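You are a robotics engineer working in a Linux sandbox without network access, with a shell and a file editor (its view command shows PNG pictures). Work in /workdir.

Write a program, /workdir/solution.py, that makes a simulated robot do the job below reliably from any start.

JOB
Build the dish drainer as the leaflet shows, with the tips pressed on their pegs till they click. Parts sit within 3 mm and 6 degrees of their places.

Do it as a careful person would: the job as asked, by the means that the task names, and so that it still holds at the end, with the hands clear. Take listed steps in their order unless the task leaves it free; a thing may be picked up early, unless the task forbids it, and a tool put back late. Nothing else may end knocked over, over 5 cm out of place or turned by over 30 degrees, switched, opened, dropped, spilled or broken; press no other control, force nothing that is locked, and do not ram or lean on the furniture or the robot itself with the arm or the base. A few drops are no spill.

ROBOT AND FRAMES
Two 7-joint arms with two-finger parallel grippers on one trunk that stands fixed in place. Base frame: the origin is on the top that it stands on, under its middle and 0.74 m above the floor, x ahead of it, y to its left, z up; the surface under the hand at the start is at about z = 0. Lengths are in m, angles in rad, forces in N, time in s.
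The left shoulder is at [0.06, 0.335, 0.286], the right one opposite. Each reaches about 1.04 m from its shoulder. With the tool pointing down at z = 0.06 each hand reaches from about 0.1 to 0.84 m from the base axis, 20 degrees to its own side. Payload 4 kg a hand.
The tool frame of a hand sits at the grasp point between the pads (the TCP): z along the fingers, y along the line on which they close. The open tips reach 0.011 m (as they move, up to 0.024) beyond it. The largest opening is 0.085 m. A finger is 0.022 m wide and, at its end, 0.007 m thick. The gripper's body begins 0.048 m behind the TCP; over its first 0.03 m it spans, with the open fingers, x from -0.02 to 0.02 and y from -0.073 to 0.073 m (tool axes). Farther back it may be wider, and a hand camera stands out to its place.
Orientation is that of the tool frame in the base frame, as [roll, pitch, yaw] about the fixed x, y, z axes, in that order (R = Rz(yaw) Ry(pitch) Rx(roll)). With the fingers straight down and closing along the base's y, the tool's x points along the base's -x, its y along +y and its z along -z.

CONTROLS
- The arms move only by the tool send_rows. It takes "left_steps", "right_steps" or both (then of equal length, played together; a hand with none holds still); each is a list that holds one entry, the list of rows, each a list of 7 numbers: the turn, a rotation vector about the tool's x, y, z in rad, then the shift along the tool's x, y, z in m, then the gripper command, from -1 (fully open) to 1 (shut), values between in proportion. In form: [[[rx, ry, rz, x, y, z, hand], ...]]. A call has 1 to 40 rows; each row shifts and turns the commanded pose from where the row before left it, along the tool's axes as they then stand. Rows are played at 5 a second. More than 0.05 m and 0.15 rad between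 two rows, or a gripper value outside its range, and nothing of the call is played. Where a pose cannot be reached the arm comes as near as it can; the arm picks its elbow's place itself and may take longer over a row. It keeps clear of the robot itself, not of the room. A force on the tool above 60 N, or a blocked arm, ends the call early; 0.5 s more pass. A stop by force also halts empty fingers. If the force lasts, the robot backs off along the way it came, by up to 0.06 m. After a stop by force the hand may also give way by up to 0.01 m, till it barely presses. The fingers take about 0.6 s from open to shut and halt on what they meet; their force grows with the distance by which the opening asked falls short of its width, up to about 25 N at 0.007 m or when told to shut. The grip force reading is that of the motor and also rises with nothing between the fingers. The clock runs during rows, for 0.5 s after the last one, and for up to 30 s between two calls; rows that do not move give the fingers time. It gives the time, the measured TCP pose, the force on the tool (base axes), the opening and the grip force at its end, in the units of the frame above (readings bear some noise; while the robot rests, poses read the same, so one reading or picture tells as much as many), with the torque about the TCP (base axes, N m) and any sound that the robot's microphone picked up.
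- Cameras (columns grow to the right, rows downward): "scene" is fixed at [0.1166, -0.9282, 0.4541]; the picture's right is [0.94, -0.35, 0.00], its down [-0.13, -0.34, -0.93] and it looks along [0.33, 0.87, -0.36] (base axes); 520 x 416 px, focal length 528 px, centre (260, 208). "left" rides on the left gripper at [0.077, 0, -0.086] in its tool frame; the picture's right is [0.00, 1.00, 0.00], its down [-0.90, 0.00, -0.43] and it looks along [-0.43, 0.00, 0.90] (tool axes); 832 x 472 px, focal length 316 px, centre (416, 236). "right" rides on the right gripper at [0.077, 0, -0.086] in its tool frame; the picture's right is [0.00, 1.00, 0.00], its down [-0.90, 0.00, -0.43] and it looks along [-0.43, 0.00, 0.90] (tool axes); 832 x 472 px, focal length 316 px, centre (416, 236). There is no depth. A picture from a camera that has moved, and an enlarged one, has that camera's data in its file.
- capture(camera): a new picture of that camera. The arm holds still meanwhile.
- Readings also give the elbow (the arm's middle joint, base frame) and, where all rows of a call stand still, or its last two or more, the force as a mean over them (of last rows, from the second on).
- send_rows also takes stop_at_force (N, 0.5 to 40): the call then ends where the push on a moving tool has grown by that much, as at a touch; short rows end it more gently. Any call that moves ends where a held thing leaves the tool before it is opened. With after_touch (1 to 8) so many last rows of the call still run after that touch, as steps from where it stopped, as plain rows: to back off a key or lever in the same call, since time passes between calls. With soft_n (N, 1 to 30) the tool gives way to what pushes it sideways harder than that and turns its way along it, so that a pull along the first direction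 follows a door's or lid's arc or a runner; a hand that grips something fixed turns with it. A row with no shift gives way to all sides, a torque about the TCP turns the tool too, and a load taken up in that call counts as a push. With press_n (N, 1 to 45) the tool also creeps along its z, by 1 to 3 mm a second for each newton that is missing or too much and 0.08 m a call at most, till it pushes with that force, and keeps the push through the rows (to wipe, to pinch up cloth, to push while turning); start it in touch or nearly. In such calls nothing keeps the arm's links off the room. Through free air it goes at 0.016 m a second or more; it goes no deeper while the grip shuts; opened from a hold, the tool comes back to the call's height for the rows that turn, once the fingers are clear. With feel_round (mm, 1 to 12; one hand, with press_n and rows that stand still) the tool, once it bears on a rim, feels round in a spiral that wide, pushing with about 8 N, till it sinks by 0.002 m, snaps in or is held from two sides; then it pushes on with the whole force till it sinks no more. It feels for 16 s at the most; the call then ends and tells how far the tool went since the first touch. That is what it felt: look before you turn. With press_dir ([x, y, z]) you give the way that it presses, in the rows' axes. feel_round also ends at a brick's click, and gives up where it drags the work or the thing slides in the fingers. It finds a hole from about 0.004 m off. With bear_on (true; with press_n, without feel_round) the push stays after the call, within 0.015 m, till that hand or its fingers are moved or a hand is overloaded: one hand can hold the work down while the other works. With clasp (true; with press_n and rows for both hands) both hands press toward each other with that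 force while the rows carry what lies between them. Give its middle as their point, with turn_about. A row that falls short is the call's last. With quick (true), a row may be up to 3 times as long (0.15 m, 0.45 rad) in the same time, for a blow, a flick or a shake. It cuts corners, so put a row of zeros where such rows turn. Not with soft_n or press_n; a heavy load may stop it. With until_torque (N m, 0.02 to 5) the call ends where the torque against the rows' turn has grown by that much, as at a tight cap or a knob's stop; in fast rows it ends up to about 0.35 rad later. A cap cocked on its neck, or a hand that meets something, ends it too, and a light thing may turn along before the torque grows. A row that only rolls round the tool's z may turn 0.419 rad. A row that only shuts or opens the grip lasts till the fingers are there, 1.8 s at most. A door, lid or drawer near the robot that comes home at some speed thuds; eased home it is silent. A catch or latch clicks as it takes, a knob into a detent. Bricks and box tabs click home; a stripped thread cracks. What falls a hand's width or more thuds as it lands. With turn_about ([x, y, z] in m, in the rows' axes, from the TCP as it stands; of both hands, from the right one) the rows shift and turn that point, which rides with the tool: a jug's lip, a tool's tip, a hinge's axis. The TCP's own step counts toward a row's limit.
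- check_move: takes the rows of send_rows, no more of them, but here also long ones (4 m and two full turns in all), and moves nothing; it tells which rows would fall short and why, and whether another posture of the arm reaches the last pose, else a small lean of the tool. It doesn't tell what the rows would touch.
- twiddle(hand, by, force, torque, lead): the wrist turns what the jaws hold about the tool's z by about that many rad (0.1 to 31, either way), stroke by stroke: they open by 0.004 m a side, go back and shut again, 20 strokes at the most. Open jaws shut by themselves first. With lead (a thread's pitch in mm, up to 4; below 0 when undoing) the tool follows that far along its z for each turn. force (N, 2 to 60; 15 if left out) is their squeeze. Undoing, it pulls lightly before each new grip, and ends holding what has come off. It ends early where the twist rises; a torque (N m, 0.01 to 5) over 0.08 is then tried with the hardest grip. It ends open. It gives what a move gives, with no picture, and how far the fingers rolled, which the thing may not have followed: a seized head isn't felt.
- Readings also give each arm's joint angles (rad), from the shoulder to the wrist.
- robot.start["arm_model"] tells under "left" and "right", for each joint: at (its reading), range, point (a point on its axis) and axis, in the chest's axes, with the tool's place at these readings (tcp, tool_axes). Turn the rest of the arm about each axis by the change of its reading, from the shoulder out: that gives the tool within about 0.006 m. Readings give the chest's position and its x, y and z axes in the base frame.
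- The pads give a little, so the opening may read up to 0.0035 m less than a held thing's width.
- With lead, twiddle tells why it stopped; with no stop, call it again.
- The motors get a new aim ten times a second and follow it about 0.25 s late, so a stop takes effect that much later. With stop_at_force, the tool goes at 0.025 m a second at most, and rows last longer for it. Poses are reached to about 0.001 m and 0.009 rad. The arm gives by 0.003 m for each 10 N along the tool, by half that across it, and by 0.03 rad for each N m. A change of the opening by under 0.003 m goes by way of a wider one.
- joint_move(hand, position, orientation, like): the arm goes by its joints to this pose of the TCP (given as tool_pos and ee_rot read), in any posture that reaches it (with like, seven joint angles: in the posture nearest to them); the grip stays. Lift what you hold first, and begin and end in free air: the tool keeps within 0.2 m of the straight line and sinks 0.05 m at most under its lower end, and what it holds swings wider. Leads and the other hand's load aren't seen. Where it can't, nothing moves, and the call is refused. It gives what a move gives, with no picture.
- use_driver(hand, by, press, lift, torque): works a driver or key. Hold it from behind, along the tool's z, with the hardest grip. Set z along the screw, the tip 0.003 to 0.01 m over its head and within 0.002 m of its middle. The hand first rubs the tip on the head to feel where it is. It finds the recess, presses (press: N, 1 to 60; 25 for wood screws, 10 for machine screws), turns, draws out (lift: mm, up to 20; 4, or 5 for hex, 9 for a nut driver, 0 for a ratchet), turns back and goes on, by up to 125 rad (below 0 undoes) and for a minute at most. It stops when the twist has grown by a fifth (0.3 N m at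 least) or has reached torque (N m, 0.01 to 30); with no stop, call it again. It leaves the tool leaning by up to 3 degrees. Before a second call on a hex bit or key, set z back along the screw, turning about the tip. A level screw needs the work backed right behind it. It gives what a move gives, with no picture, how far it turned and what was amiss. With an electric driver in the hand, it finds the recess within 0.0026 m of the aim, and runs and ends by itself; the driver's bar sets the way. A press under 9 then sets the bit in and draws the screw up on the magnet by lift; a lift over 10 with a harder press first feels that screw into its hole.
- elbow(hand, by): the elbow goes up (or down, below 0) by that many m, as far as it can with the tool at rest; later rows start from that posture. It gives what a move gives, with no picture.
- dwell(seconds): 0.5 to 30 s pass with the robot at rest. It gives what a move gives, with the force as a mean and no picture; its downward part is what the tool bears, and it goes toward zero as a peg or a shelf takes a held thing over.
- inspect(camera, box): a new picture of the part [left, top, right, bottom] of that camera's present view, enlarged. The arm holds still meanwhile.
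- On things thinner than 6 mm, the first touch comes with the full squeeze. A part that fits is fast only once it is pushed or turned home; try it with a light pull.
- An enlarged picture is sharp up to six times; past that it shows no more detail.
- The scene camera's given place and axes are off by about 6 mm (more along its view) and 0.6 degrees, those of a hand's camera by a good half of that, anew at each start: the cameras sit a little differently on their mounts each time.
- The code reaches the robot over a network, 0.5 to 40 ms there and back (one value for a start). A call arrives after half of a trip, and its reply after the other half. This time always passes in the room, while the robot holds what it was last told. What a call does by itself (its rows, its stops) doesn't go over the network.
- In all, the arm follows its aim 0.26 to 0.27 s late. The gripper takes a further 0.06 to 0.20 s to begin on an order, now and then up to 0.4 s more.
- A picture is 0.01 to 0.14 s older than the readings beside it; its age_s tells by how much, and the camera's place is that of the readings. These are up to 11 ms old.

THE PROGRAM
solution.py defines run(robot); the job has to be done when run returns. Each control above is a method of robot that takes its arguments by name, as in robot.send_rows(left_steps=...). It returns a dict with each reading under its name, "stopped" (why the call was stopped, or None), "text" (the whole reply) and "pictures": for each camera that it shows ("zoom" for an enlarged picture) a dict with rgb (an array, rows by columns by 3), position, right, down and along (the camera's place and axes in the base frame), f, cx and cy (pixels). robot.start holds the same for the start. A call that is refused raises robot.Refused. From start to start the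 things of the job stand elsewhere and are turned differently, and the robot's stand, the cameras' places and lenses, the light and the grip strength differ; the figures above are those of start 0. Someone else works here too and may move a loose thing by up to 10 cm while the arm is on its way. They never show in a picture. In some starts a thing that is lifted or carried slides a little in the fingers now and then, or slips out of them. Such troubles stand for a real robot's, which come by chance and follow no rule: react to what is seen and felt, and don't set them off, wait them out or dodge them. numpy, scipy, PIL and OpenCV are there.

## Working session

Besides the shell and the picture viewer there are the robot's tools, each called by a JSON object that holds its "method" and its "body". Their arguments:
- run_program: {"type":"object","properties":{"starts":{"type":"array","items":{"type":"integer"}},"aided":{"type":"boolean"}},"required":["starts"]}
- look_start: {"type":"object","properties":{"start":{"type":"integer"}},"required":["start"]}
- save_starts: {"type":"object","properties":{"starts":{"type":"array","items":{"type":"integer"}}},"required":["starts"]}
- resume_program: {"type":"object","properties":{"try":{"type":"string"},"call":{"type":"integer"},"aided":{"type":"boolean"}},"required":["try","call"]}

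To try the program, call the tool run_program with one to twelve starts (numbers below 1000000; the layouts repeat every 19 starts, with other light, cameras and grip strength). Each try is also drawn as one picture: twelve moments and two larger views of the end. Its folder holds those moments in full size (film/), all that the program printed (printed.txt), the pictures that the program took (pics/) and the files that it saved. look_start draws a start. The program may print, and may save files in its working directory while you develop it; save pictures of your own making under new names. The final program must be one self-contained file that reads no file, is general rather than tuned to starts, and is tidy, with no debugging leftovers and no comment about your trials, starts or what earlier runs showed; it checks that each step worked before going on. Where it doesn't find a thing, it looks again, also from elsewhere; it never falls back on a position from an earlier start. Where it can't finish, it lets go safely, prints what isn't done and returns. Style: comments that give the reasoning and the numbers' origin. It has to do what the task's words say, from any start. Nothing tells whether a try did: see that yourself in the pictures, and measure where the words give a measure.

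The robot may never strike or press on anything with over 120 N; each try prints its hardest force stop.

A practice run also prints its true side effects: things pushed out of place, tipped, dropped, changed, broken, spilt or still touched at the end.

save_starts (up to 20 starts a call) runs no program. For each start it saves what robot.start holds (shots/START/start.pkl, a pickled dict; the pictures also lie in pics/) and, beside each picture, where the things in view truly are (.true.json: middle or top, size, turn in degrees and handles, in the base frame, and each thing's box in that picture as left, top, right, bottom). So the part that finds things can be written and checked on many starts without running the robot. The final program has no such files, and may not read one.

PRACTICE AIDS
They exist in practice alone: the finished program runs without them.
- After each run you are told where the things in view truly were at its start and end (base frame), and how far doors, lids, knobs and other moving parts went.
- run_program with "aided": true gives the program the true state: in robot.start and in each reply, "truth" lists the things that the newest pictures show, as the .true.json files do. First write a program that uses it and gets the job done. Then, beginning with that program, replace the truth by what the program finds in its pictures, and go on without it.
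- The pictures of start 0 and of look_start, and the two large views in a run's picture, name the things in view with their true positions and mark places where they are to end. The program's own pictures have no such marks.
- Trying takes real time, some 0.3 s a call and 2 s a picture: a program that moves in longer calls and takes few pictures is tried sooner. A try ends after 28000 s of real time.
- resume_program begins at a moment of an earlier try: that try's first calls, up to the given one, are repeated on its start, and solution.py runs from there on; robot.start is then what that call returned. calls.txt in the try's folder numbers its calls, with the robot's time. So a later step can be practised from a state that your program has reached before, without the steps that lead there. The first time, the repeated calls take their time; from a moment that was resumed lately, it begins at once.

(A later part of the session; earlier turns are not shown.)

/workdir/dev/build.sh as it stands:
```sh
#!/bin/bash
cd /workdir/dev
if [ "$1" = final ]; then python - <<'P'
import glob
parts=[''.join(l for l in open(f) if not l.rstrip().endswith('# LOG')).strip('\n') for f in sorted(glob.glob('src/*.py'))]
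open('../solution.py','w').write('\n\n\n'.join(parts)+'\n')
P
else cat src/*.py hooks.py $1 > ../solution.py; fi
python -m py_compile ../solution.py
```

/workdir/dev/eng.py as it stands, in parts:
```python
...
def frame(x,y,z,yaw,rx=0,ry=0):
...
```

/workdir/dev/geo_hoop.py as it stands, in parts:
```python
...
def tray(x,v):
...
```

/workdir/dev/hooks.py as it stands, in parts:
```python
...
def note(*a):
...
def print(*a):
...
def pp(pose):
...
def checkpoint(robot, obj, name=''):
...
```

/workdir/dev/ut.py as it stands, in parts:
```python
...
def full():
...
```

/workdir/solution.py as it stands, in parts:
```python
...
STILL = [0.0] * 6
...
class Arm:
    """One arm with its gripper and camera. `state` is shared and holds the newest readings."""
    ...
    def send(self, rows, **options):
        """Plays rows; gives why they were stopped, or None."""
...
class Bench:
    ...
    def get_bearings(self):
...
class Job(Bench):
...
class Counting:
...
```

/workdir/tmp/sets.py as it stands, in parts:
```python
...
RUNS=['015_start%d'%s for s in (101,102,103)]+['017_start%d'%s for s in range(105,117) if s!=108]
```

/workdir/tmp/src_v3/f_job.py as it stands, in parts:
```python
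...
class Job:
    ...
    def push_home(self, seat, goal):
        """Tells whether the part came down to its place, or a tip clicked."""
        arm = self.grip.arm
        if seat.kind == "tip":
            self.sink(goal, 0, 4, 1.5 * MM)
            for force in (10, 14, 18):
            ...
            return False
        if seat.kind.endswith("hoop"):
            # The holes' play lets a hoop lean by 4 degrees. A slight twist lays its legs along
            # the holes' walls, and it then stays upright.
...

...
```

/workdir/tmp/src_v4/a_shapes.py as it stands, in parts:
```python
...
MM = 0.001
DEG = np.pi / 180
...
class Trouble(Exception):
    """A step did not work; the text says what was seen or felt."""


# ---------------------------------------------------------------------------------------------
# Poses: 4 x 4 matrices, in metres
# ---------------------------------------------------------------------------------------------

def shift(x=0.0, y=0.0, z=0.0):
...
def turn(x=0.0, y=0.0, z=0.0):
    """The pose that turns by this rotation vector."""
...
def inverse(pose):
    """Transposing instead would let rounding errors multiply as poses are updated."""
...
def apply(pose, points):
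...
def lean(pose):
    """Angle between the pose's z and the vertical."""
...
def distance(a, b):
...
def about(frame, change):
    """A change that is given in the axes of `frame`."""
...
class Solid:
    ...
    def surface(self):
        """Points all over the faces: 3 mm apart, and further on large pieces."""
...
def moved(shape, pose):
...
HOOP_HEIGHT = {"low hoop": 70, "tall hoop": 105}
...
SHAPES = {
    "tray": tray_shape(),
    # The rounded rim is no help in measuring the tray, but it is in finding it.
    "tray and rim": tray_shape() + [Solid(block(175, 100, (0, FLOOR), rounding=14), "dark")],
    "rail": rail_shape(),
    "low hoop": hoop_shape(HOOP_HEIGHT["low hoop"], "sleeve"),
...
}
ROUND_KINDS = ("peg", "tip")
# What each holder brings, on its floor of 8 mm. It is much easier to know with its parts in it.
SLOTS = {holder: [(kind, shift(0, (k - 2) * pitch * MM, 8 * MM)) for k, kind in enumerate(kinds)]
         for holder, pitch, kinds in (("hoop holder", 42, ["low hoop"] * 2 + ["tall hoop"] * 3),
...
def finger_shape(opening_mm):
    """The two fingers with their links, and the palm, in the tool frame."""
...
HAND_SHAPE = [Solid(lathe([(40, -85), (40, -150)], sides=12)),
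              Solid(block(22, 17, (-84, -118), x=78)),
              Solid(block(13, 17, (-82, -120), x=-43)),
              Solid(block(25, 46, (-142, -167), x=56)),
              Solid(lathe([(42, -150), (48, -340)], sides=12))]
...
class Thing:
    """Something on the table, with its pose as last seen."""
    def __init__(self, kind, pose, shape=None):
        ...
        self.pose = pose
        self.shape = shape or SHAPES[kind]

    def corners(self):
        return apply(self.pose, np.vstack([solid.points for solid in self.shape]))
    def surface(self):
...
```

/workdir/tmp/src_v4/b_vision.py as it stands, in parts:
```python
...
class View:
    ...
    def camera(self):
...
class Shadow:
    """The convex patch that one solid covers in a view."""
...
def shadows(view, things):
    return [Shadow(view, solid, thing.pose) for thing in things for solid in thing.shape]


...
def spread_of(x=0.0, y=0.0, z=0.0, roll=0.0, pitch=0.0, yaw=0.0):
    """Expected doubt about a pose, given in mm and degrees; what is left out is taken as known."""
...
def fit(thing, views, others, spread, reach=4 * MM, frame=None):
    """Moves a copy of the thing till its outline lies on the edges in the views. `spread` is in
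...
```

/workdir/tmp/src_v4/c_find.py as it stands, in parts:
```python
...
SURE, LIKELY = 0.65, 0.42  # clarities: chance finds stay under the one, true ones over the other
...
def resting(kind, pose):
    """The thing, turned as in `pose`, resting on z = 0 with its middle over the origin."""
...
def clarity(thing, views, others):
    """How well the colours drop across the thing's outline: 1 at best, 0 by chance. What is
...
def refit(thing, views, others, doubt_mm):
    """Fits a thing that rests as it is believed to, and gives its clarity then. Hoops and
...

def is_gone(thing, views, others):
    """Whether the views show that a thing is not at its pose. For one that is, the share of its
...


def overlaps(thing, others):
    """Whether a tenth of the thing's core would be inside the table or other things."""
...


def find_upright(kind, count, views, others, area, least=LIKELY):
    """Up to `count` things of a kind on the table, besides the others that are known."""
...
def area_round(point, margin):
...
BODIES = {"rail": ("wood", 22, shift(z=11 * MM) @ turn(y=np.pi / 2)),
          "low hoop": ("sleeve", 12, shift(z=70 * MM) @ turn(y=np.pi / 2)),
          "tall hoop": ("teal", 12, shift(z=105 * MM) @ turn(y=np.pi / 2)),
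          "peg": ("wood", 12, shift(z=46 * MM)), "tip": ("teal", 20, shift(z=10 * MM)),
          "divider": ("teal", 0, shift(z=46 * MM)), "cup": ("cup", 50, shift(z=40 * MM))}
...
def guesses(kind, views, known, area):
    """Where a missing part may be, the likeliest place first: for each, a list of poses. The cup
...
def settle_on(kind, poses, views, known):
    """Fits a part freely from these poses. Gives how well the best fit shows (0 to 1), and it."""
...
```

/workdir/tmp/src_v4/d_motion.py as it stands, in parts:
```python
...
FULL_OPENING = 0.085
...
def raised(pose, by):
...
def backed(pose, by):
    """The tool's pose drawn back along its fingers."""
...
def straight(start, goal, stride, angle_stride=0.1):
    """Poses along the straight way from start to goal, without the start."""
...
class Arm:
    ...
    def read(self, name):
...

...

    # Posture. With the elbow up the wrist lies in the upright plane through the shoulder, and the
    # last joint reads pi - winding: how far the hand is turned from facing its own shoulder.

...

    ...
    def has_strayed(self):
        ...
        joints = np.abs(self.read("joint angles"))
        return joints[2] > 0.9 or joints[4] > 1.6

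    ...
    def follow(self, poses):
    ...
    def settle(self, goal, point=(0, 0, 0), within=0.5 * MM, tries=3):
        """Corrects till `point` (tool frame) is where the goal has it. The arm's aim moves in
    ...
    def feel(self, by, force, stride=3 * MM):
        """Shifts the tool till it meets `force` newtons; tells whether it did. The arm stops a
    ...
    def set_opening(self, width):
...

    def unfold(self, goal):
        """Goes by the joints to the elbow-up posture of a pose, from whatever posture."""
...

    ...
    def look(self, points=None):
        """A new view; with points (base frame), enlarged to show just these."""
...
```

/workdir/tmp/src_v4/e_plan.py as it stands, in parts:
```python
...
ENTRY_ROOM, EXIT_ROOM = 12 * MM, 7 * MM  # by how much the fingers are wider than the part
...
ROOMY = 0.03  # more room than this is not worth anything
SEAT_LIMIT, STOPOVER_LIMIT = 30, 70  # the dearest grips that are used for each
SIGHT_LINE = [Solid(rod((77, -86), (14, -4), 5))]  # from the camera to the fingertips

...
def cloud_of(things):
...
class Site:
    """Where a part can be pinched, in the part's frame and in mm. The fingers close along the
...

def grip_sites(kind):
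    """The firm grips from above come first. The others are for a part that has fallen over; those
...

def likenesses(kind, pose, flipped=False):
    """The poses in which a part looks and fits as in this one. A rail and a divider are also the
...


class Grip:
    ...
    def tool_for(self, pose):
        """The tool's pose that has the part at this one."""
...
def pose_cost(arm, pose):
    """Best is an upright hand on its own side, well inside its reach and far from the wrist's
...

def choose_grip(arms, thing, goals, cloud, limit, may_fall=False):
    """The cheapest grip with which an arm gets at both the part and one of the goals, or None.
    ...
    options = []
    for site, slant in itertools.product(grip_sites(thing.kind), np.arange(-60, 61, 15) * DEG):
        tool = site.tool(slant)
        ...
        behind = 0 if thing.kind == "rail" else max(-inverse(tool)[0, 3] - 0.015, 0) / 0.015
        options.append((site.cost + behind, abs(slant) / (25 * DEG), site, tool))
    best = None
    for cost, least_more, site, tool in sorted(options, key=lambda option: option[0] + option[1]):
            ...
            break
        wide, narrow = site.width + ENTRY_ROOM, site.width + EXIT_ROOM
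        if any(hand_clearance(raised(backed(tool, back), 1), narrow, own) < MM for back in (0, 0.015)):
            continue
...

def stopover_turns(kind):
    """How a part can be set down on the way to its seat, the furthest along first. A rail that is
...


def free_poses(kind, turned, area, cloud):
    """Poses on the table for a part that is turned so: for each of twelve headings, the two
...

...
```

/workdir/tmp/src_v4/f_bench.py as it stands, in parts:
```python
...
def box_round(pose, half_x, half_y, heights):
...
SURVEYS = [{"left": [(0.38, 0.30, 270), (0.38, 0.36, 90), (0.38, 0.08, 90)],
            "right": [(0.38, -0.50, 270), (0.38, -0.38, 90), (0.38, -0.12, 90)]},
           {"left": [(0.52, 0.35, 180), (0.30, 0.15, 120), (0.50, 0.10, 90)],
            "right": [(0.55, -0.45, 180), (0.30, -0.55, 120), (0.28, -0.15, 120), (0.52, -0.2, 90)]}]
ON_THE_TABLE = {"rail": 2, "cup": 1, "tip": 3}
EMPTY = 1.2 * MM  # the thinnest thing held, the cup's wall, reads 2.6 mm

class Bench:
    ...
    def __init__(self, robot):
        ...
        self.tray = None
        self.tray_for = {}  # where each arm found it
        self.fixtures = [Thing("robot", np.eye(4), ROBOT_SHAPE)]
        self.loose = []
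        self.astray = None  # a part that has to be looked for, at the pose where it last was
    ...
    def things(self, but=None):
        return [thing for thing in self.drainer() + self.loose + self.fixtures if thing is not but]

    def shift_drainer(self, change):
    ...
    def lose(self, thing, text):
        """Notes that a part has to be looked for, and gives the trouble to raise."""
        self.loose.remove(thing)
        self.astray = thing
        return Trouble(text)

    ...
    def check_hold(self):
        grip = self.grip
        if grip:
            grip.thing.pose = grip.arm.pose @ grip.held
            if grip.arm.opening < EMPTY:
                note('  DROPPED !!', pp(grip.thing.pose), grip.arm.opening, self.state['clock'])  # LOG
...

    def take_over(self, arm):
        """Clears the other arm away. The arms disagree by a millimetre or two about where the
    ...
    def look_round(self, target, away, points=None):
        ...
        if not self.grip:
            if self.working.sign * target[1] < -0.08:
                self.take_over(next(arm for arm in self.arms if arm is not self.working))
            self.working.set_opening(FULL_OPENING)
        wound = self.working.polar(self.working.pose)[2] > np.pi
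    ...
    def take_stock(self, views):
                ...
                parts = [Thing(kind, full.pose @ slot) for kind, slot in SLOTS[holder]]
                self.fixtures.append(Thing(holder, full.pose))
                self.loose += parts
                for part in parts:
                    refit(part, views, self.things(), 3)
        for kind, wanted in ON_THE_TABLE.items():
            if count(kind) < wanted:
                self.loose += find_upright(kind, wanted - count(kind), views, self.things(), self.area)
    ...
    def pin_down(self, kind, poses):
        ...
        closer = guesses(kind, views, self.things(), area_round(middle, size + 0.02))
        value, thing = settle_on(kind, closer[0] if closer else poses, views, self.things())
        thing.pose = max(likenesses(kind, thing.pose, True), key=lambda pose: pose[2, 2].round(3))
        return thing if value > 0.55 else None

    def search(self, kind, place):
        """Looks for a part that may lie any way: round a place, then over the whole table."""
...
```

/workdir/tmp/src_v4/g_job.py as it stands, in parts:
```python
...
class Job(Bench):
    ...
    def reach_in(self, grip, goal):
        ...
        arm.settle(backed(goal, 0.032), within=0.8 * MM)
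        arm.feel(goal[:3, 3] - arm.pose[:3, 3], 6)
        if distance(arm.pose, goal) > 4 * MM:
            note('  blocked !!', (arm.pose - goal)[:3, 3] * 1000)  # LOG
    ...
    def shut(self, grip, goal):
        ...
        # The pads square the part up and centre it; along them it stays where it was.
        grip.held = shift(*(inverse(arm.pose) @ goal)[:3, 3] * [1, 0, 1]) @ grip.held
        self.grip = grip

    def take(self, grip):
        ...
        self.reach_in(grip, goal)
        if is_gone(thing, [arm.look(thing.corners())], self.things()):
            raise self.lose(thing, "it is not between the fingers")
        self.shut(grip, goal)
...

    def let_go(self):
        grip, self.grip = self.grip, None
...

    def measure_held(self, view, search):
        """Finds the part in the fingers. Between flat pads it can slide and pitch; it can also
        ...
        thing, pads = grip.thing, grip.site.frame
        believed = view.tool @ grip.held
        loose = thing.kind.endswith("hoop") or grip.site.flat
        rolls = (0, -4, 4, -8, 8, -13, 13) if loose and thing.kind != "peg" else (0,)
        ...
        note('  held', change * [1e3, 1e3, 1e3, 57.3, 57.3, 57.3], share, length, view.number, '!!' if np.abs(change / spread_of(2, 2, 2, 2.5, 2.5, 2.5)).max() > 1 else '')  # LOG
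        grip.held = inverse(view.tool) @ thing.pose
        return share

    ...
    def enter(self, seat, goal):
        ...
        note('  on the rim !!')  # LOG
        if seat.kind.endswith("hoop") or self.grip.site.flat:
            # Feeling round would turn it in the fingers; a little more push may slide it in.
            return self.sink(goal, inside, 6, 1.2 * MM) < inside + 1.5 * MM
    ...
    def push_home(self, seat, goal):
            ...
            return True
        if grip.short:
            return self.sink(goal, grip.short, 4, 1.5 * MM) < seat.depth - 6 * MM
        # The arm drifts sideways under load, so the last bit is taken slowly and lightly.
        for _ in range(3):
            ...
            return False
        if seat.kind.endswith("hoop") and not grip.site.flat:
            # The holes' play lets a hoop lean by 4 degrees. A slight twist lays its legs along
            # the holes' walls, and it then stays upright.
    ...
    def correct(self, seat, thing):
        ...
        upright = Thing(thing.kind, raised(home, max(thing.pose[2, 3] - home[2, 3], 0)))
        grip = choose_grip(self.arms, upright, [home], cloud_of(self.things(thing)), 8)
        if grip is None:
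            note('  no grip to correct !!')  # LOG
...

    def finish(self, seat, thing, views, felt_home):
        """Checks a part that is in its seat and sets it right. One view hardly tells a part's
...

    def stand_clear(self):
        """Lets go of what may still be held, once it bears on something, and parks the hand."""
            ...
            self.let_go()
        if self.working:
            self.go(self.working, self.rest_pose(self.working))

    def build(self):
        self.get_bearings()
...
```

View /workdir/tmp/a.png

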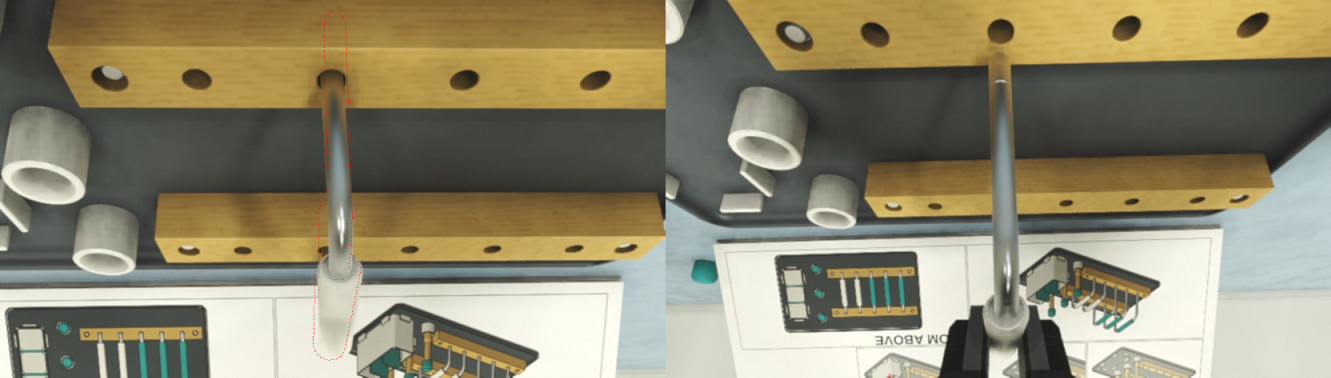

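```bash
cd /workdir; cat > tmp/ed.py <<'E'
def edit(path, *pairs):
    p='/workdir/dev/src/'+path; s=open(p).read()
    for a,b in zip(pairs[::2],pairs[1::2]):
        assert s.count(a)==1,(path,s.count(a),a[:80])
        s=s.replace(a,b)
    open(p,'w').write(s)
def between(path,start,end,new):
    p='/workdir/dev/src/'+path; s=open(p).read()
    assert s.count(start)==1,(path,s.count(start),start)
    i=s.index(start); j=s.index(end,i+len(start)) if end else len(s)
    open(p,'w').write(s[:i]+new+s[j:])
E
cat > tmp/e1.py <<'E'
from ed import *
edit('a_shapes.py','''    """A step did not work; the text says what was seen or felt."""
''','''    """A step did not work; the text says what was seen or felt."""


class DeadEnd(Trouble):
    """All that could be thought of was tried, so more than one more go is of no use."""
''','''        self.shape = shape or SHAPES[kind]
''','''        self.shape = shape or SHAPES[kind]
        self.holder = None  # while it stands in one
''')
edit('b_vision.py','''    return [Shadow(view, solid, thing.pose) for thing in things for solid in thing.shape]
''','''    """The shadows of the things' solids, but for those that lie behind the camera."""
    to_camera = inverse(view.camera)
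    return [Shadow(view, solid, thing.pose) for thing in things for solid in thing.shape
            if apply(to_camera @ thing.pose, solid.points)[:, 2].max() > 0]
''')
between('c_find.py','def is_gone(','def overlaps(','''def is_gone(thing, views, others, least=1.0):
    """Whether the views show that a thing is not at its pose. For one that is, the share of its
    outline on edges and its clarity add up to over 1.1. Under 25 mm of outline tell nothing."""
    others = [other for other in others if other is not thing]
    pose, share, length = fit(thing, views, others, spread_of(1.5, 1.5, 0.5, 1, 1, 1))
    seen = Thing(thing.kind, pose)
    value = share + clarity(seen, views, others)
    note('    there?', pp(inverse(thing.pose) @ pose), share, value - share, length, views[0].number, '!!' if value < 1.1 else '')  # LOG
    return length > 0.025 and (value < least or np.linalg.norm(seen.middle() - thing.middle()) > 4 * MM)


''')
edit('d_motion.py','return joints[2] > 0.9 or joints[4] > 1.6','return joints[2] > 1.5 or joints[4] > 1.7',
'''    # Posture. With''','''    def hand(self):
        return Thing("hand", self.pose, finger_shape(round(self.opening / MM)) + HAND_SHAPE)

    # Posture. With''')

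edit('e_plan.py','SEAT_LIMIT, STOPOVER_LIMIT = 30, 70  # the dearest grips that are used for each\n',
'''EASY, DEAREST = 8, 45  # costs of grips: one that needs no second thought, and the limit
MEETING = (0.40, 0.0, 0.22)  # where one hand passes a part to the other, well over the drainer
''')
between('e_plan.py','def grip_sites(','def likenesses(','''def firm_sites(kind):
    """The grips with which a part is put in: from above, and a lying tip from its side."""
    x, y, z = np.eye(3)
    if kind == "rail":
        return [Site((along, 0, 14), y, z, 22, depth, abs(along) / 40 + (9 - depth) / 3)
                for along in range(-72, 73, 18) for depth in (9, 6)]
    if kind == "tip":
        return [Site((0, 0, 12), y, z, 21, 7, 0), Site((0, 0, 12), y, z, 21, 4.5, 1.5),
                Site((0, 0, 9), y, x, 21, 7.5, 3)]
    point, width, depth = {"low hoop": ((0, 0, 70), 12, 12), "tall hoop": ((0, 0, 105), 12, 12),
                           "peg": ((0, 0, 85), 12, 14), "cup": ((0, 23.5, 68), 3, 12),
                           "divider": ((0, 0, 80), 4, 12)}[kind]
    return [Site(point, y, z, width, depth - less, less / 3) for less in (0, 3)]


def spare_sites(kind):
    """The grips with which a part that has fallen over is taken up."""
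    x, y, z = np.eye(3)
    if kind == "rail":
        return [Site((along, 3, 11), z, y, 22, 7, abs(along) / 40) for along in (45, -45, 80, -80)]
    if kind.endswith("hoop"):
        top = HOOP_HEIGHT[kind]
        legs = [Site((s * 50, 0, top - below), *turn(z=roll * DEG)[:3, :2].T, 6, 3.2,
                     abs(roll) / 40 + (below - 32) / 20, True)
                for s in (-1, 1) for below in (32, 55) for roll in (0, -45, 45)]
        return legs + [Site((0, 0, top), *turn(x=roll * DEG)[:3, 1:3].T, 12, 5, 2, True)
                       for roll in (45, 90, 135)]
    if kind == "peg":
        return [Site((0, 0, up), y, x, width, width / 2 - 1, abs(up - 52) / 30, True)
                for up, width in ((52, 12), (22, 16), (85, 12))]
    if kind == "tip":
        return [Site((0, 0, 7), y, -z, 21, 8, 0), Site((0, 0, 10), z, x, 20, 7.5, 1)]
    if kind == "cup":
        return ([Site((63.5, 0, 70), x, z, 3, 9, 0), Site((30, 10, 40), z, y, 79.5, 6, 1)]
                + [Site(point, y, toward, 50, 12, 0)
                   for point, toward in (((0, 0, 14), -z), ((35, 0, 14), -z), ((50, 0, 30), x))])
    return [Site((0, 0, up), x, y, 42, 0.6, abs(up - 40) / 20, True) for up in (40, 18, 75)]


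''')
edit('e_plan.py','def choose_grip(arms, thing, goals, cloud, limit, may_fall=False):','def choose_grip(arms, thing, sites, goals, cloud, limit, may_fall=False):',
'itertools.product(grip_sites(thing.kind), np','itertools.product(sites, np')
between('e_plan.py','def stopover_turns(','def free_poses(','''def seat_grip(arms, thing, home, cloud, limit=DEAREST):
    return choose_grip(arms, thing, firm_sites(thing.kind), likenesses(thing.kind, home), cloud, limit)


def handover_grip(arms, thing, home, cloud, limit=DEAREST):
    """A grip that holds a part out, its top leaning toward the other hand, so that this one can
    take it to its home. Its cost is that of both grips."""
    middle = inverse(shift(*BODIES[thing.kind][2][:3, 3]))
    offers = []
    for (giver, taker), site in itertools.product((arms, arms[::-1]), spare_sites(thing.kind)):
        goals = [shift(*MEETING) @ turn(x=-taker.sign * 45 * DEG) @ turn(z=spin * DEG) @ middle
                 for spin in range(0, 360, 30)]
        offers.append((choose_grip([giver], thing, [site], goals, cloud, limit), taker))
    best = None
    for grip, taker in sorted((offer for offer in offers if offer[0]), key=lambda offer: offer[0].cost):
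        hand = Thing("hand", grip.tool_for(grip.goal),
                     finger_shape(round(grip.opening / MM)) + HAND_SHAPE)
        onward = seat_grip([taker], Thing(thing.kind, grip.goal), home,
                           np.vstack([cloud, hand.surface()]), min(limit - grip.cost, 2 * EASY))
        if onward:
            grip.cost += onward.cost
            limit, best = grip.cost, grip
    return best


def stopover_grip(arms, thing, home, cloud, area):
    """A grip that lays a part on a free spot from where it can be taken to its home."""
    turns = [np.eye(4)] if thing.kind in ON_THE_TABLE else []
    turns += ([turn(y=-np.pi / 2)] if thing.kind in ROUND_KINDS
              else [turn(x=np.pi / 2), turn(x=-np.pi / 2)])
    sites = firm_sites(thing.kind) + spare_sites(thing.kind)
    for turned in turns:
        goals = free_poses(thing.kind, turned, area, cloud)
        for _ in range(8):
            grip = choose_grip(arms, thing, sites, goals, cloud, DEAREST, may_fall=True)
            if grip is None:
                break
            laid = Thing(thing.kind, grip.goal)
            if any(plan(arms, laid, home, cloud, 3 * EASY) for plan in (seat_grip, handover_grip)):
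                return grip
            goals = [goal for goal in goals if goal is not grip.goal]
    return None


''')
edit('f_bench.py','ON_THE_TABLE = {"rail": 2, "cup": 1, "tip": 3}\n','')
edit('a_shapes.py','ROUND_KINDS = ("peg", "tip")\n','ROUND_KINDS = ("peg", "tip")\nON_THE_TABLE = {"rail": 2, "cup": 1, "tip": 3}  # the parts that stand by themselves\n')

edit('f_bench.py','''        self.tray_for = {}  # where each arm found it
''','''        self.tray_for = {}  # where each arm found it
        self.seen_by = None  # the arm whose measure of the drainer holds now
''','''        return [thing for thing in self.drainer() + self.loose + self.fixtures if thing is not but]
''','''        """All that is known to be in the working arm's way."""
        hands = [arm.hand() for arm in self.arms if self.is_out(arm) and arm is not self.working]
        return [thing for thing in self.drainer() + self.loose + self.fixtures + hands
                if thing is not but]
''','''        self.loose.remove(thing)
        self.astray = thing
''','''        self.loose = [other for other in self.loose if other is not thing]
        self.astray = thing
''')
between('f_bench.py','    def take_over(','    def unfold(','''    def is_out(self, arm):
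        return distance(arm.pose, self.rest_pose(arm)) > 0.03

    def other(self, arm):
        return self.arms[arm is self.arms[0]]

    def take_over(self, arm):
        """Clears the other arm away unless it holds a part. The arms disagree by a millimetre or
        two about where the tray is, so the drainer is shifted to where this one found it."""
        other = self.other(arm)
        if self.is_out(other) and not (self.grip and self.grip.arm is other):
            self.working = other
            self.go(other, self.rest_pose(other))
        if len(self.tray_for) == 2:
            self.shift_drainer(self.tray_for[arm] @ inverse(self.tray_for[self.seen_by]))
        self.working = self.seen_by = arm

''')
edit('f_bench.py','''            if self.working.sign * target[1] < -0.08:
                self.take_over(next(arm for arm in self.arms if arm is not self.working))
''','''            far = self.working.sign * target[1] < -0.08
            self.take_over(self.other(self.working) if far else self.working)
''','''                self.fixtures.append(Thing(holder, full.pose))
                self.loose += parts
                for part in parts:
                    refit(part, views, self.things(), 3)
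''','''                self.fixtures.append(Thing(holder, full.pose))
                self.loose += parts
                for part in parts:
                    part.holder = self.fixtures[-1]
                    refit(part, views, self.things(), 3)
''')
between('f_bench.py','    def search(',None,'''    def find_holder_again(self, part, views, area):
        """Looks for a part's holder with all that stood in it, since it may have been moved as a
        whole. Tells whether the part is in it still."""
        holder = part.holder
        parts = [part] + [thing for thing in self.loose if thing.holder is holder]
        kind = f"full {holder.kind} with " + ", ".join(sorted(thing.kind for thing in parts))
        SHAPES.setdefault(kind, sum((moved(thing.shape, inverse(holder.pose) @ thing.pose)
                                     for thing in parts), holder.shape))
        others = [thing for thing in self.things() if thing not in parts + [holder]]
        for found in find_upright(kind, 1, views, others, area):
            change = found.pose @ inverse(holder.pose)
            for thing in parts + [holder]:
                thing.pose = change @ thing.pose
            return refit(part, views, self.things(), 3) > LIKELY
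        return False

    def search(self):
        """Looks for the part that is astray, which may lie any way: where it was, round that
        place, then over the whole table."""
        lost, self.astray = self.astray, None
        kind = lost.kind
        place = np.r_[np.clip(lost.middle()[:2], *self.area), 0]
        views = self.look_round(place, 0.3)
        area = np.clip(area_round(place, 0.25), *self.area)
        if lost.holder and self.find_holder_again(lost, views, area):
            self.loose.append(lost)
            return
        unmoved = [[lost.pose]] if settle_on(kind, [lost.pose], views, self.things())[0] > 0.5 else []
        for spots in [None] + SURVEYS:
            if spots:
                views, area, unmoved = views + self.survey(spots), self.area, []
            for poses in unmoved + guesses(kind, views, self.things(), area):
                thing = self.pin_down(kind, poses)
                if thing:
                    self.loose.append(thing)
                    return
        raise DeadEnd(f"the {kind} that is missing was not found")
''')
edit('f_bench.py','''        value, thing = settle_on(kind, closer[0] if closer else poses, views, self.things())
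''','''        value, thing = settle_on(kind, poses[:1] + (closer or [poses])[0], views, self.things())
''')

edit('g_job.py','''        arm.feel(goal[:3, 3] - arm.pose[:3, 3], 6)
''','''        if not arm.feel(goal[:3, 3] - arm.pose[:3, 3], 6) and distance(arm.pose, goal) > 3 * MM:
            arm.settle(goal, within=1.5 * MM)
''','''        grip.held = shift(*(inverse(arm.pose) @ goal)[:3, 3] * [1, 0, 1]) @ grip.held
''','''        grip.held = shift(*(inverse(arm.pose) @ goal)[:3, 3] * [1, 0, 1]) @ grip.held
        grip.thing.holder = None
''','''        if is_gone(thing, [arm.look(thing.corners())], self.things()):
            raise self.lose(thing, "it is not between''','''        if is_gone(thing, [arm.look(thing.corners())], self.things(), 0.6):  # it is dark there
            raise self.lose(thing, "it is not between''')
between('g_job.py','    def let_go(','    def measure_held(','''    def withdraw(self, grip):
        arm = grip.arm
        arm.set_opening(min(grip.site.width + EXIT_ROOM, FULL_OPENING))
        self.move(arm, straight(arm.pose, backed(arm.pose, 0.07), 0.015))

    def let_go(self):
        grip, self.grip = self.grip, None
        grip.thing.pose = grip.arm.pose @ grip.held
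        self.withdraw(grip)

    def hand_over(self, seat):
        """Passes the held part to the other hand, which takes it from its top."""
        given = self.grip
        thing, arm = given.thing, self.other(given.arm)
        self.go(given.arm, given.tool_for(given.goal))
        self.measure_held(given.arm.look(), True)
        self.take_over(arm)
        grip = seat_grip([arm], thing, seat.pose(self.tray), cloud_of(self.things(thing)))
        if grip is None:
            raise Trouble("the other hand can't take it over")
        note('  taker', arm.side, 'cost', grip.cost, 'site', grip.site.frame[:3, 3] * 1000, pp(grip.tool_for(grip.start)), pp(grip.tool_for(grip.goal)), self.state['clock'])  # LOG
        likeness = inverse(thing.pose) @ grip.start
        arm.set_opening(grip.opening)
        self.go(arm, backed(grip.tool_for(grip.start), 0.07))
        self.measure_held(arm.look(thing.corners()), True)
        goal = grip.tool_for(thing.pose @ likeness)
        self.reach_in(grip, goal)
        self.shut(grip, goal)
        # If it should not go in, it can't be set down where it was taken.
        spots = free_poses(thing.kind, np.eye(4), self.area, cloud_of(self.things(thing)))
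        grip.start = min(spots, key=lambda spot: pose_cost(arm, grip.tool_for(spot)))
        self.withdraw(given)
        self.take_over(arm)

''')
edit('g_job.py','''        believed = view.tool @ grip.held
''','''        believed = grip.arm.pose @ grip.held
''','''        grip.held = inverse(view.tool) @ thing.pose
''','''        grip.held = inverse(grip.arm.pose) @ thing.pose
''','''        grip = self.grip
        self.go(grip.arm, raised(grip.tool_for(pose), 0.04))
''','''        grip = self.grip
        self.take_over(grip.arm)
        self.go(grip.arm, raised(grip.tool_for(pose), 0.04))
''','''        if seat.kind.endswith("hoop") or self.grip.site.flat:
''','''        if seat.kind.endswith("hoop"):
''','''        if grip.short:
            return self.sink(goal, grip.short, 4, 1.5 * MM) < seat.depth - 6 * MM
''','','''        if seat.kind.endswith("hoop") and not grip.site.flat:
''','''        if seat.kind.endswith("hoop"):
''','''        grip = self.grip
        arm = grip.arm
        if seat.kind == "tip":
''','''        arm = self.grip.arm
        if seat.kind == "tip":
''','''        grip = choose_grip(self.arms, upright, [home], cloud_of(self.things(thing)), 8)
''','''        grip = choose_grip(self.arms, upright, firm_sites(thing.kind), [home],
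                           cloud_of(self.things(thing)), EASY)
''')
between('g_job.py','    def finish(','    def stand_clear(','''    def finish(self, seat, thing, views=None):
        """Checks a part that is in its seat and sets it right."""
        miss = 0.0
        for attempt in range(4):
            if seat.clicked:
                thing.pose, miss = seat.pose(self.tray), 0.0
                break
            miss = self.misfit(seat, thing, views or [self.working.look(thing.corners())])
            if miss is None:
                raise self.lose(thing, "it is not in its seat")
            good = miss < WELL_PLACED and seat.kind != "tip"
            if good or attempt == 3 or not self.correct(seat, thing):
                break
            views = None
        self.loose.remove(thing)
        seat.part = thing
        seat.done = miss < TOLERANCE and (seat.clicked or seat.kind != "tip")

    # Choosing what to do next

    def is_in(self, seat, thing):
        x, y, z = (thing.pose - seat.pose(self.tray))[:3, 3]
        return lean(thing.pose) < 12 * DEG and np.hypot(x, y) < 6 * MM and z < seat.depth - 4 * MM

    def next_grip(self, seat, parts):
        """The best grip on one of the parts, and where it leads: to the "seat", to the other
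        "hand" or to the "table". A part that has fallen over or onto the tray comes first, since
        it may be in the way."""
        home = seat.pose(self.tray)
        fallen = [thing for thing in parts if lean(thing.pose) > 15 * DEG or (
            np.abs(apply(inverse(self.tray.pose), thing.middle())[:2]) < (0.18, 0.105)).all()]
        for group in (fallen, [thing for thing in parts if thing not in fallen]):
            clouds = [cloud_of(self.things(thing)) for thing in group]
            best, limit = None, DEAREST
            for plan, leads_to in ((seat_grip, "seat"), (handover_grip, "hand")):
                for thing, cloud in zip(group, clouds):
                    grip = plan(self.arms, thing, home, cloud, limit)
                    if grip:
                        best, limit = (grip, leads_to), grip.cost
                if limit < EASY:
                    break
            for thing, cloud in zip(group, clouds):
                if limit > 3 * EASY:
                    grip = stopover_grip(self.arms, thing, home, cloud, self.area)
                    if grip and grip.cost + EASY < limit or grip and not best:
                        return grip, "table"
            if best:
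                return best
        self.lose(parts[0], "")
        raise DeadEnd("there is none that a hand can get at")

    def advance(self, seat):
        """Does the next thing that brings a part nearer to the seat."""
        if self.grip:
            self.set_down(self.grip.start)
        if not self.astray and not any(thing.kind == seat.kind for thing in self.loose):
            self.astray = Thing(seat.kind, self.tray.pose)
        if self.astray:
            self.search()
        self.take_over(self.working)
        parts = [thing for thing in self.loose if thing.kind == seat.kind]
        for thing in parts:
            if self.is_in(seat, thing):
                return self.finish(seat, thing, self.look_round(thing.middle(), 0.14, thing.corners()))
        if parts:
            grip, leads_to = self.next_grip(seat, parts)
            note('  leads to', leads_to) if leads_to != 'seat' else None  # LOG
            self.take(grip)
            if leads_to == "table":
                return self.set_down(grip.goal, grip.short)
            if leads_to == "hand":
                self.hand_over(seat)
            self.place(seat)
            self.let_go()
            self.finish(seat, grip.thing)

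    def fill(self, seat):
        dead_ends = 0
        for _ in range(ATTEMPTS):
            if seat.part or dead_ends == 2:
                return
            try:
                self.advance(seat)
            except Trouble as trouble:
                print(f"{seat.name}: {trouble}")
                dead_ends += isinstance(trouble, DeadEnd)
                arm = self.working
                if not (self.grip and self.grip.arm is arm) and self.is_out(arm):
                    arm.follow(straight(arm.pose, backed(arm.pose, 0.05), 0.015))
                checkpoint(self.working.robot, self, 'trouble')  # LOG

    def inspect(self):
        """Later work may have shifted a part, so those that carry no others are looked at again
        at the end. The tips are known to be on by their clicks."""
        views = self.look_round(self.tray.middle(), 0.24, box_round(self.tray.pose, 175, 100, (0, 115)))
        for view in views:
            self.follow_drainer(view)
        bases = [base for seat in self.seats if seat.part for base in seat.on]
        for seat in self.seats:
            if seat.part and not seat.clicked and seat not in bases:
                miss = self.misfit(seat, seat.part, views)
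                if miss is None or miss > TOLERANCE:
                    self.loose.append(seat.part)
                    seat.part, seat.done = None, False
                    self.fill(seat)

''')
edit('g_job.py','''        if self.working:
            self.go(self.working, self.rest_pose(self.working))
''','''        if self.working:
            self.take_over(self.working)
            self.go(self.working, self.rest_pose(self.working))
''')
edit('e_plan.py','''        wide, narrow = site.width + ENTRY_ROOM, site.width + EXIT_ROOM
''','''        wide, narrow = [min(site.width + room, FULL_OPENING) for room in (ENTRY_ROOM, EXIT_ROOM)]
''')
E
cd tmp && python e1.py && cd .. && dev/build.sh && cat tmp/sets.py
```

```text
import sys,time,json,itertools; sys.path.insert(0,'/workdir/dev')
from ut import *
import ut
ns=full(); globals().update({k:v for k,v in ns.items() if k not in ('view','print')})
vw=lambda r,n: ut.view(ns,r,n)
def truth(s):
    T={}
    for f in glob.glob(f'/workdir/shots/{s%19}/pics/*.true.json'):
        for t in json.load(open(f))['things']: T[(t['name'],tuple(t['centre']))]=t
    return list(T.values())
def survey(run):
    d=rundir(run); vs=[vw(run,k) for k in range(1,7)]
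    for f in sorted(glob.glob(d+'/v*.pkl'))[::-1]:
        p=pickle.load(open(f,'rb'))
        for v in vs:
            if v.side==p['side'] and v.lens.scale==1: v.lens.offset=p['offset']; v.lens.scale=p['scale']
        if all(v.lens.scale!=1 for v in vs): break
    for k,v in enumerate(vs): v.number=k+1
    return vs
RUNS=['015_start%d'%s for s in (101,102,103)]+['017_start%d'%s for s in range(105,117) if s!=108]
```

```bash
cd /workdir/tmp; cat > t13.py <<'E'
from world import *
LIE={'rail':[(90,0)],'peg':[(0,-90)],'tip':[(0,90),(0,90),(180,0)],'cup':[(90,0),(180,0),(0,90)],'divider':[(90,0)],'low hoop':[(90,0)],'tall hoop':[(90,0)]}
for r in sys.argv[1:]:
    job=world([x for x in RUNS if x.endswith(r)][0]); rng=np.random.default_rng(int(r)); job.is_out=lambda arm: False
    for seat in job.seats:
        g,d=job.next_grip(seat,[t for t in job.loose if t.kind==seat.kind]); th=g.thing; home=seat.pose(job.tray)
        if d!='seat': print(r,seat.name,'NORMAL PICK LEADS TO',d)
        if rng.random()<.55:
            for k in range(300):
                u=rng.random(); p=g.start[:3,3]*u+home[:3,3]*(1-u)+rng.normal(0,.04,3); a=LIE[seat.kind][rng.integers(len(LIE[seat.kind]))]
                on=(np.abs(apply(inverse(job.tray.pose),p)[:2])<(.175,.1)).all()
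                th.pose=shift(p[0],p[1],.0087*on)@turn(z=rng.uniform(0,6.3))@resting(seat.kind,turn(a[0]*DEG,a[1]*DEG))
                if seat.kind.endswith('hoop'): th.pose=th.pose@about(shift(z=.003),turn(x=-np.arcsin(3/HOOP_HEIGHT[seat.kind]))); th.pose=shift(z=.0087*on-th.corners()[:,2].min())@th.pose
                cl=cloud_of(job.things(th)); cl=cl[cl[:,2]>.0087*on+.0005]
                if KDTree(cl).query(th.surface())[0].min()>.004: break
            t0=time.time(); out=[]; pickle.dump((seat.name,[(t.kind,t.pose) for t in job.things(th)],th.pose),open(f'case_{r}_{seat.name.replace(" ","")}.pkl','wb'))
            for k in range(4):
                try: g,d=job.next_grip(seat,[th])
                except Trouble: out.append('NONE'); job.loose.append(th); break
                out.append(d+' '+desc(g))
                if d!='table': break
                th.pose=g.goal
            print(r,seat.name,a,'tray' if on else '',(p[:2]*1000).astype(int),round(time.time()-t0),'s',*out,sep='|',flush=True)
        job.loose.remove(th); th.pose=home; seat.part=th
E
export OMP_NUM_THREADS=1; (timeout 560 python t13.py 101 102 103 > o1.txt 2>&1 &  timeout 560 python t13.py 105 106 107 > o2.txt 2>&1; wait); cat o1.txt o2.txt
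```

```text
101|rail 2|(90, 0)||[220 181]|7|s|hand l c13.2 site[45, 3, 11] op34 sh0 sl 15/46
101|hoop 4|(90, 0)||[256 215]|4|s|hand r c15.3 site[50, 0, 38] op18 sh0 sl 2/45
101|hoop 3|(90, 0)|tray|[407 133]|4|s|hand r c17.4 site[50, 0, 50] op13 sh0 sl 16/60
101|hoop 5|(90, 0)|tray|[361  81]|3|s|hand r c18.4 site[50, 0, 15] op18 sh0 sl 32/75
101|tip 3|(0, 90)||[ 239 -154]|3|s|seat l c10.3 site[0, 0, 9] op33 sh0 sl 45/45
101|cup|(90, 0)||[ 554 -299]|20|s|table r c3.0 site[30, 10, 40] op85 sh0 sl 0/0|hand l c13.8 site[30, 10, 40] op85 sh0 sl 15/46
101|divider 1|(90, 0)||[ 428 -213]|5|s|NONE
101|divider 2|(90, 0)||[ 420 -312]|12|s|hand l c18.2 site[0, 0, 40] op54 sh0 sl 30/15
102|rail 1|(90, 0)||[158  -2]|20|s|hand l c13.0 site[-45, 3, 11] op34 sh0 sl 0/45
102|rail 2|(90, 0)||[197 194]|9|s|hand l c12.4 site[80, 3, 11] op34 sh0 sl 0/45
102|hoop 4|(90, 0)||[162 199]|5|s|hand r c16.8 site[-50, 0, 38] op18 sh0 sl 17/60
102|hoop 3|(90, 0)||[484 330]|12|s|hand r c15.7 site[50, 0, 73] op18 sh0 sl 28/15
102|peg 2|(0, -90)|tray|[420 -98]|69|s|table r c4.5 site[0, 0, 52] op24 sh0 sl 0/0|hand r c17.0 site[0, 0, 52] op24 sh0 sl 30/15
102|tip 2|(0, 90)||[ 268 -189]|2|s|seat r c10.7 site[0, 0, 9] op33 sh0 sl 30/59
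102|divider 1|(90, 0)||[ 534 -262]|57|s|table r c5.7 site[0, 0, 75] op54 sh0 sl 0/0|hand l c9.2 site[0, 0, 40] op54 sh0 sl 15/30
102|divider 2|(90, 0)||[ 360 -318]|12|s|hand l c18.6 site[0, 0, 40] op54 sh0 sl 29/15
103|rail 1|(90, 0)||[180  99]|12|s|hand l c13.6 site[-80, 3, 11] op34 sh0 sl 0/45
103|rail 2|(90, 0)||[224  29]|10|s|hand l c11.0 site[45, 3, 11] op34 sh0 sl 0/45
103|hoop 4|(90, 0)||[243 218]|4|s|hand l c15.4 site[-50, 0, 38] op18 sh0 sl 2/45
103|hoop 3|(90, 0)||[512 259]|5|s|hand r c12.5 site[-50, 0, 73] op18 sh0 sl 28/15
103|hoop 2|(90, 0)|tray|[323 133]|5|s|hand r c9.5 site[-50, 0, 73] op18 sh0 sl 13/30
103|hoop 1|(90, 0)||[384 205]|4|s|hand r c10.4 site[-50, 0, 73] op18 sh0 sl 13/30
103|hoop 5|(90, 0)|tray|[371  14]|8|s|NONE
103|peg 2|(0, -90)||[ 379 -315]|8|s|hand r c16.6 site[0, 0, 22] op28 sh0 sl 15/30
103|tip 2|(180, 0)||[ 309 -378]|30|s|hand l c31.6 site[0, 0, 7] op33 sh0 sl 59/75
103|tip 3|(0, 90)||[ 185 -184]|14|s|table l c5.4 site[0, 0, 10] op32 sh0 sl 0/15|seat l c9.7 site[0, 0, 9] op33 sh0 sl 45/45
105|hoop 4|(90, 0)||[229 135]|4|s|hand l c10.1 site[-50, 0, 38] op18 sh0 sl 2/45
105|hoop 2|(90, 0)||[431 158]|3|s|hand r c19.4 site[-50, 0, 73] op13 sh0 sl 28/15
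105|hoop 1|(90, 0)||[384 199]|6|s|NONE
105|hoop 5|(90, 0)||[244 157]|5|s|hand l c9.5 site[50, 0, 38] op18 sh0 sl 12/30
105|peg 3|(0, -90)||[ 281 -233]|11|s|hand r c12.5 site[0, 0, 52] op24 sh0 sl 29/15
105|tip 1|(180, 0)|tray|[ 385 -198]|55|s|NONE
105|tip 2|(0, 90)||[ 497 -372]|75|s|table r c6.8 site[0, 0, 9] op33 sh0 sl 15/15|seat r c9.8 site[0, 0, 9] op33 sh0 sl 45/45
105|tip 3|(180, 0)||[ 374 -335]|37|s|table l c25.3 site[0, 0, 7] op33 sh6 sl 30/60|seat l c17.3 site[0, 0, 9] op33 sh0 sl 30/60
105|divider 2|(90, 0)||[ 382 -379]|10|s|hand l c23.4 site[0, 0, 40] op54 sh0 sl 29/15
106|rail 2|(90, 0)||[ 286 -144]|13|s|hand l c12.7 site[45, 3, 11] op34 sh0 sl 15/46
106|hoop 4|(90, 0)||[249 209]|4|s|hand l c11.2 site[-50, 0, 38] op18 sh0 sl 2/45
106|hoop 3|(90, 0)|tray|[412  99]|8|s|hand l c11.2 site[-50, 0, 50] op18 sh0 sl 1/45
106|hoop 2|(90, 0)|tray|[390  36]|8|s|NONE
106|hoop 5|(90, 0)||[234  87]|6|s|hand l c10.5 site[50, 0, 38] op18 sh0 sl 2/45
106|peg 2|(0, -90)||[ 265 -243]|10|s|hand r c13.6 site[0, 0, 52] op24 sh0 sl 30/15
106|peg 3|(0, -90)||[ 313 -282]|9|s|hand r c11.7 site[0, 0, 22] op23 sh0 sl 15/30
106|tip 2|(0, 90)||[ 281 -133]|35|s|table r c3.6 site[0, 0, 10] op32 sh0 sl 0/0|seat r c9.7 site[0, 0, 9] op33 sh0 sl 45/45
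106|tip 3|(0, 90)||[ 207 -338]|20|s|table r c5.9 site[0, 0, 10] op32 sh0 sl 30/30|seat l c11.2 site[0, 0, 9] op33 sh0 sl 30/60
106|cup|(90, 0)||[ 392 -537]|2|s|hand r c20.5 site[30, 10, 40] op85 sh0 sl 15/59
106|divider 1|(90, 0)||[ 523 -373]|27|s|table r c3.8 site[0, 0, 40] op54 sh0 sl 0/0|hand l c8.9 site[0, 0, 40] op54 sh0 sl 15/30
107|rail 2|(90, 0)||[277  22]|25|s|hand r c13.2 site[45, 3, 11] op34 sh0 sl 30/52
107|hoop 4|(90, 0)||[343 371]|4|s|hand r c23.4 site[-50, 0, 38] op18 sh0 sl 27/15
107|hoop 3|(90, 0)||[444 241]|5|s|hand r c14.5 site[-50, 0, 73] op18 sh0 sl 28/15
107|hoop 1|(90, 0)||[545 208]|3|s|hand l c18.1 site[50, 0, 50] op18 sh0 sl 1/45
107|peg 1|(0, -90)|tray|[ 412 -102]|13|s|hand l c8.8 site[0, 0, 52] op24 sh0 sl 15/30
107|peg 2|(0, -90)||[ 372 -166]|2|s|NONE
107|peg 3|(0, -90)||[ 301 -238]|17|s|hand l c21.8 site[0, 0, 22] op28 sh0 sl 30/15
107|tip 2|(0, 90)||[279 -13]|24|s|table l c3.0 site[0, 0, 10] op32 sh0 sl 0/15|seat r c9.4 site[0, 0, 9] op33 sh0 sl 45/45
```

```bash
cd /workdir; cd tmp; python - <<'E'
from ed import *
edit('e_plan.py','''        options.append((site.cost + behind, abs(slant) / (25 * DEG), site, tool))
''','''        by_corner = site.flat * abs(slant) / (10 * DEG)  # slanted, only a finger's corner gets so low
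        options.append((site.cost + behind + by_corner, abs(slant) / (25 * DEG), site, tool))
''')
E
cd ..; cat > dev/drops.py <<'E'

# ---- practice only: lets parts fall on purpose, to try the recovery ----
import os, traceback
_rng = np.random.default_rng()
DROP = dict(kinds=(), armed=False, done=set(), limit=2100)
_follow = Arm.follow
def follow(self, poses):
    if DROP['armed'] and len(poses) > 4:
        DROP['armed'] = False
        rows = self.rows(poses) + [STILL + [self.grip_order]] * 3
        k = int(_rng.integers(0, len(rows) - 6))
        for row in rows[k:k + 4]:
            row[6] = float(1 - 2 * (self.opening + 0.014) / FULL_OPENING)
        note('  LET FALL at row', k, 'of', len(rows))
        return self.send(rows)
    return _follow(self, poses)
Arm.follow = follow
_place = Job.place
def place(self, seat):
    if seat.kind in DROP['kinds'] and seat.name not in DROP['done']:
        DROP['done'].add(seat.name); DROP['armed'] = True
    return _place(self, seat)
Job.place = place
_advance = Job.advance
def advance(self, seat):
    if time.time() - _t0 > DROP['limit']: raise TimeoutError
    return _advance(self, seat)
Job.advance = advance
def run(robot):
    robot = Counting(robot); job = Job(robot)
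    mode = MODES[int(_rng.integers(len(MODES)))]
    note('MODE', mode, os.getcwd())
    DROP['kinds'], skip = mode
    _fill = job.fill
    try:
        job.get_bearings()
        for seat in job.seats:
            if seat.kind in skip: continue
            checkpoint(robot, job, seat.name); note(seat.name)
            if all(base.part for base in seat.on): job.fill(seat)
        job.stand_clear()
    except TimeoutError: print('time limit')
    except Exception: note(traceback.format_exc()); print('CRASH')
    print('done:', *[s.name for s in job.seats if s.done])
HOOPS = ('low hoop', 'tall hoop')
MODES = [(HOOPS + ('rail',), ()), (HOOPS, ()), (('peg', 'tip', 'cup', 'divider'), HOOPS + ('rail',)), (('tip', 'cup', 'divider'), HOOPS + ('rail',))]
E
dev/build.sh drops.py; tail -3 solution.py
```

```text
    print('done:', *[s.name for s in job.seats if s.done])
HOOPS = ('low hoop', 'tall hoop')
MODES = [(HOOPS + ('rail',), ()), (HOOPS, ()), (('peg', 'tip', 'cup', 'divider'), HOOPS + ('rail',)), (('tip', 'cup', 'divider'), HOOPS + ('rail',))]
```

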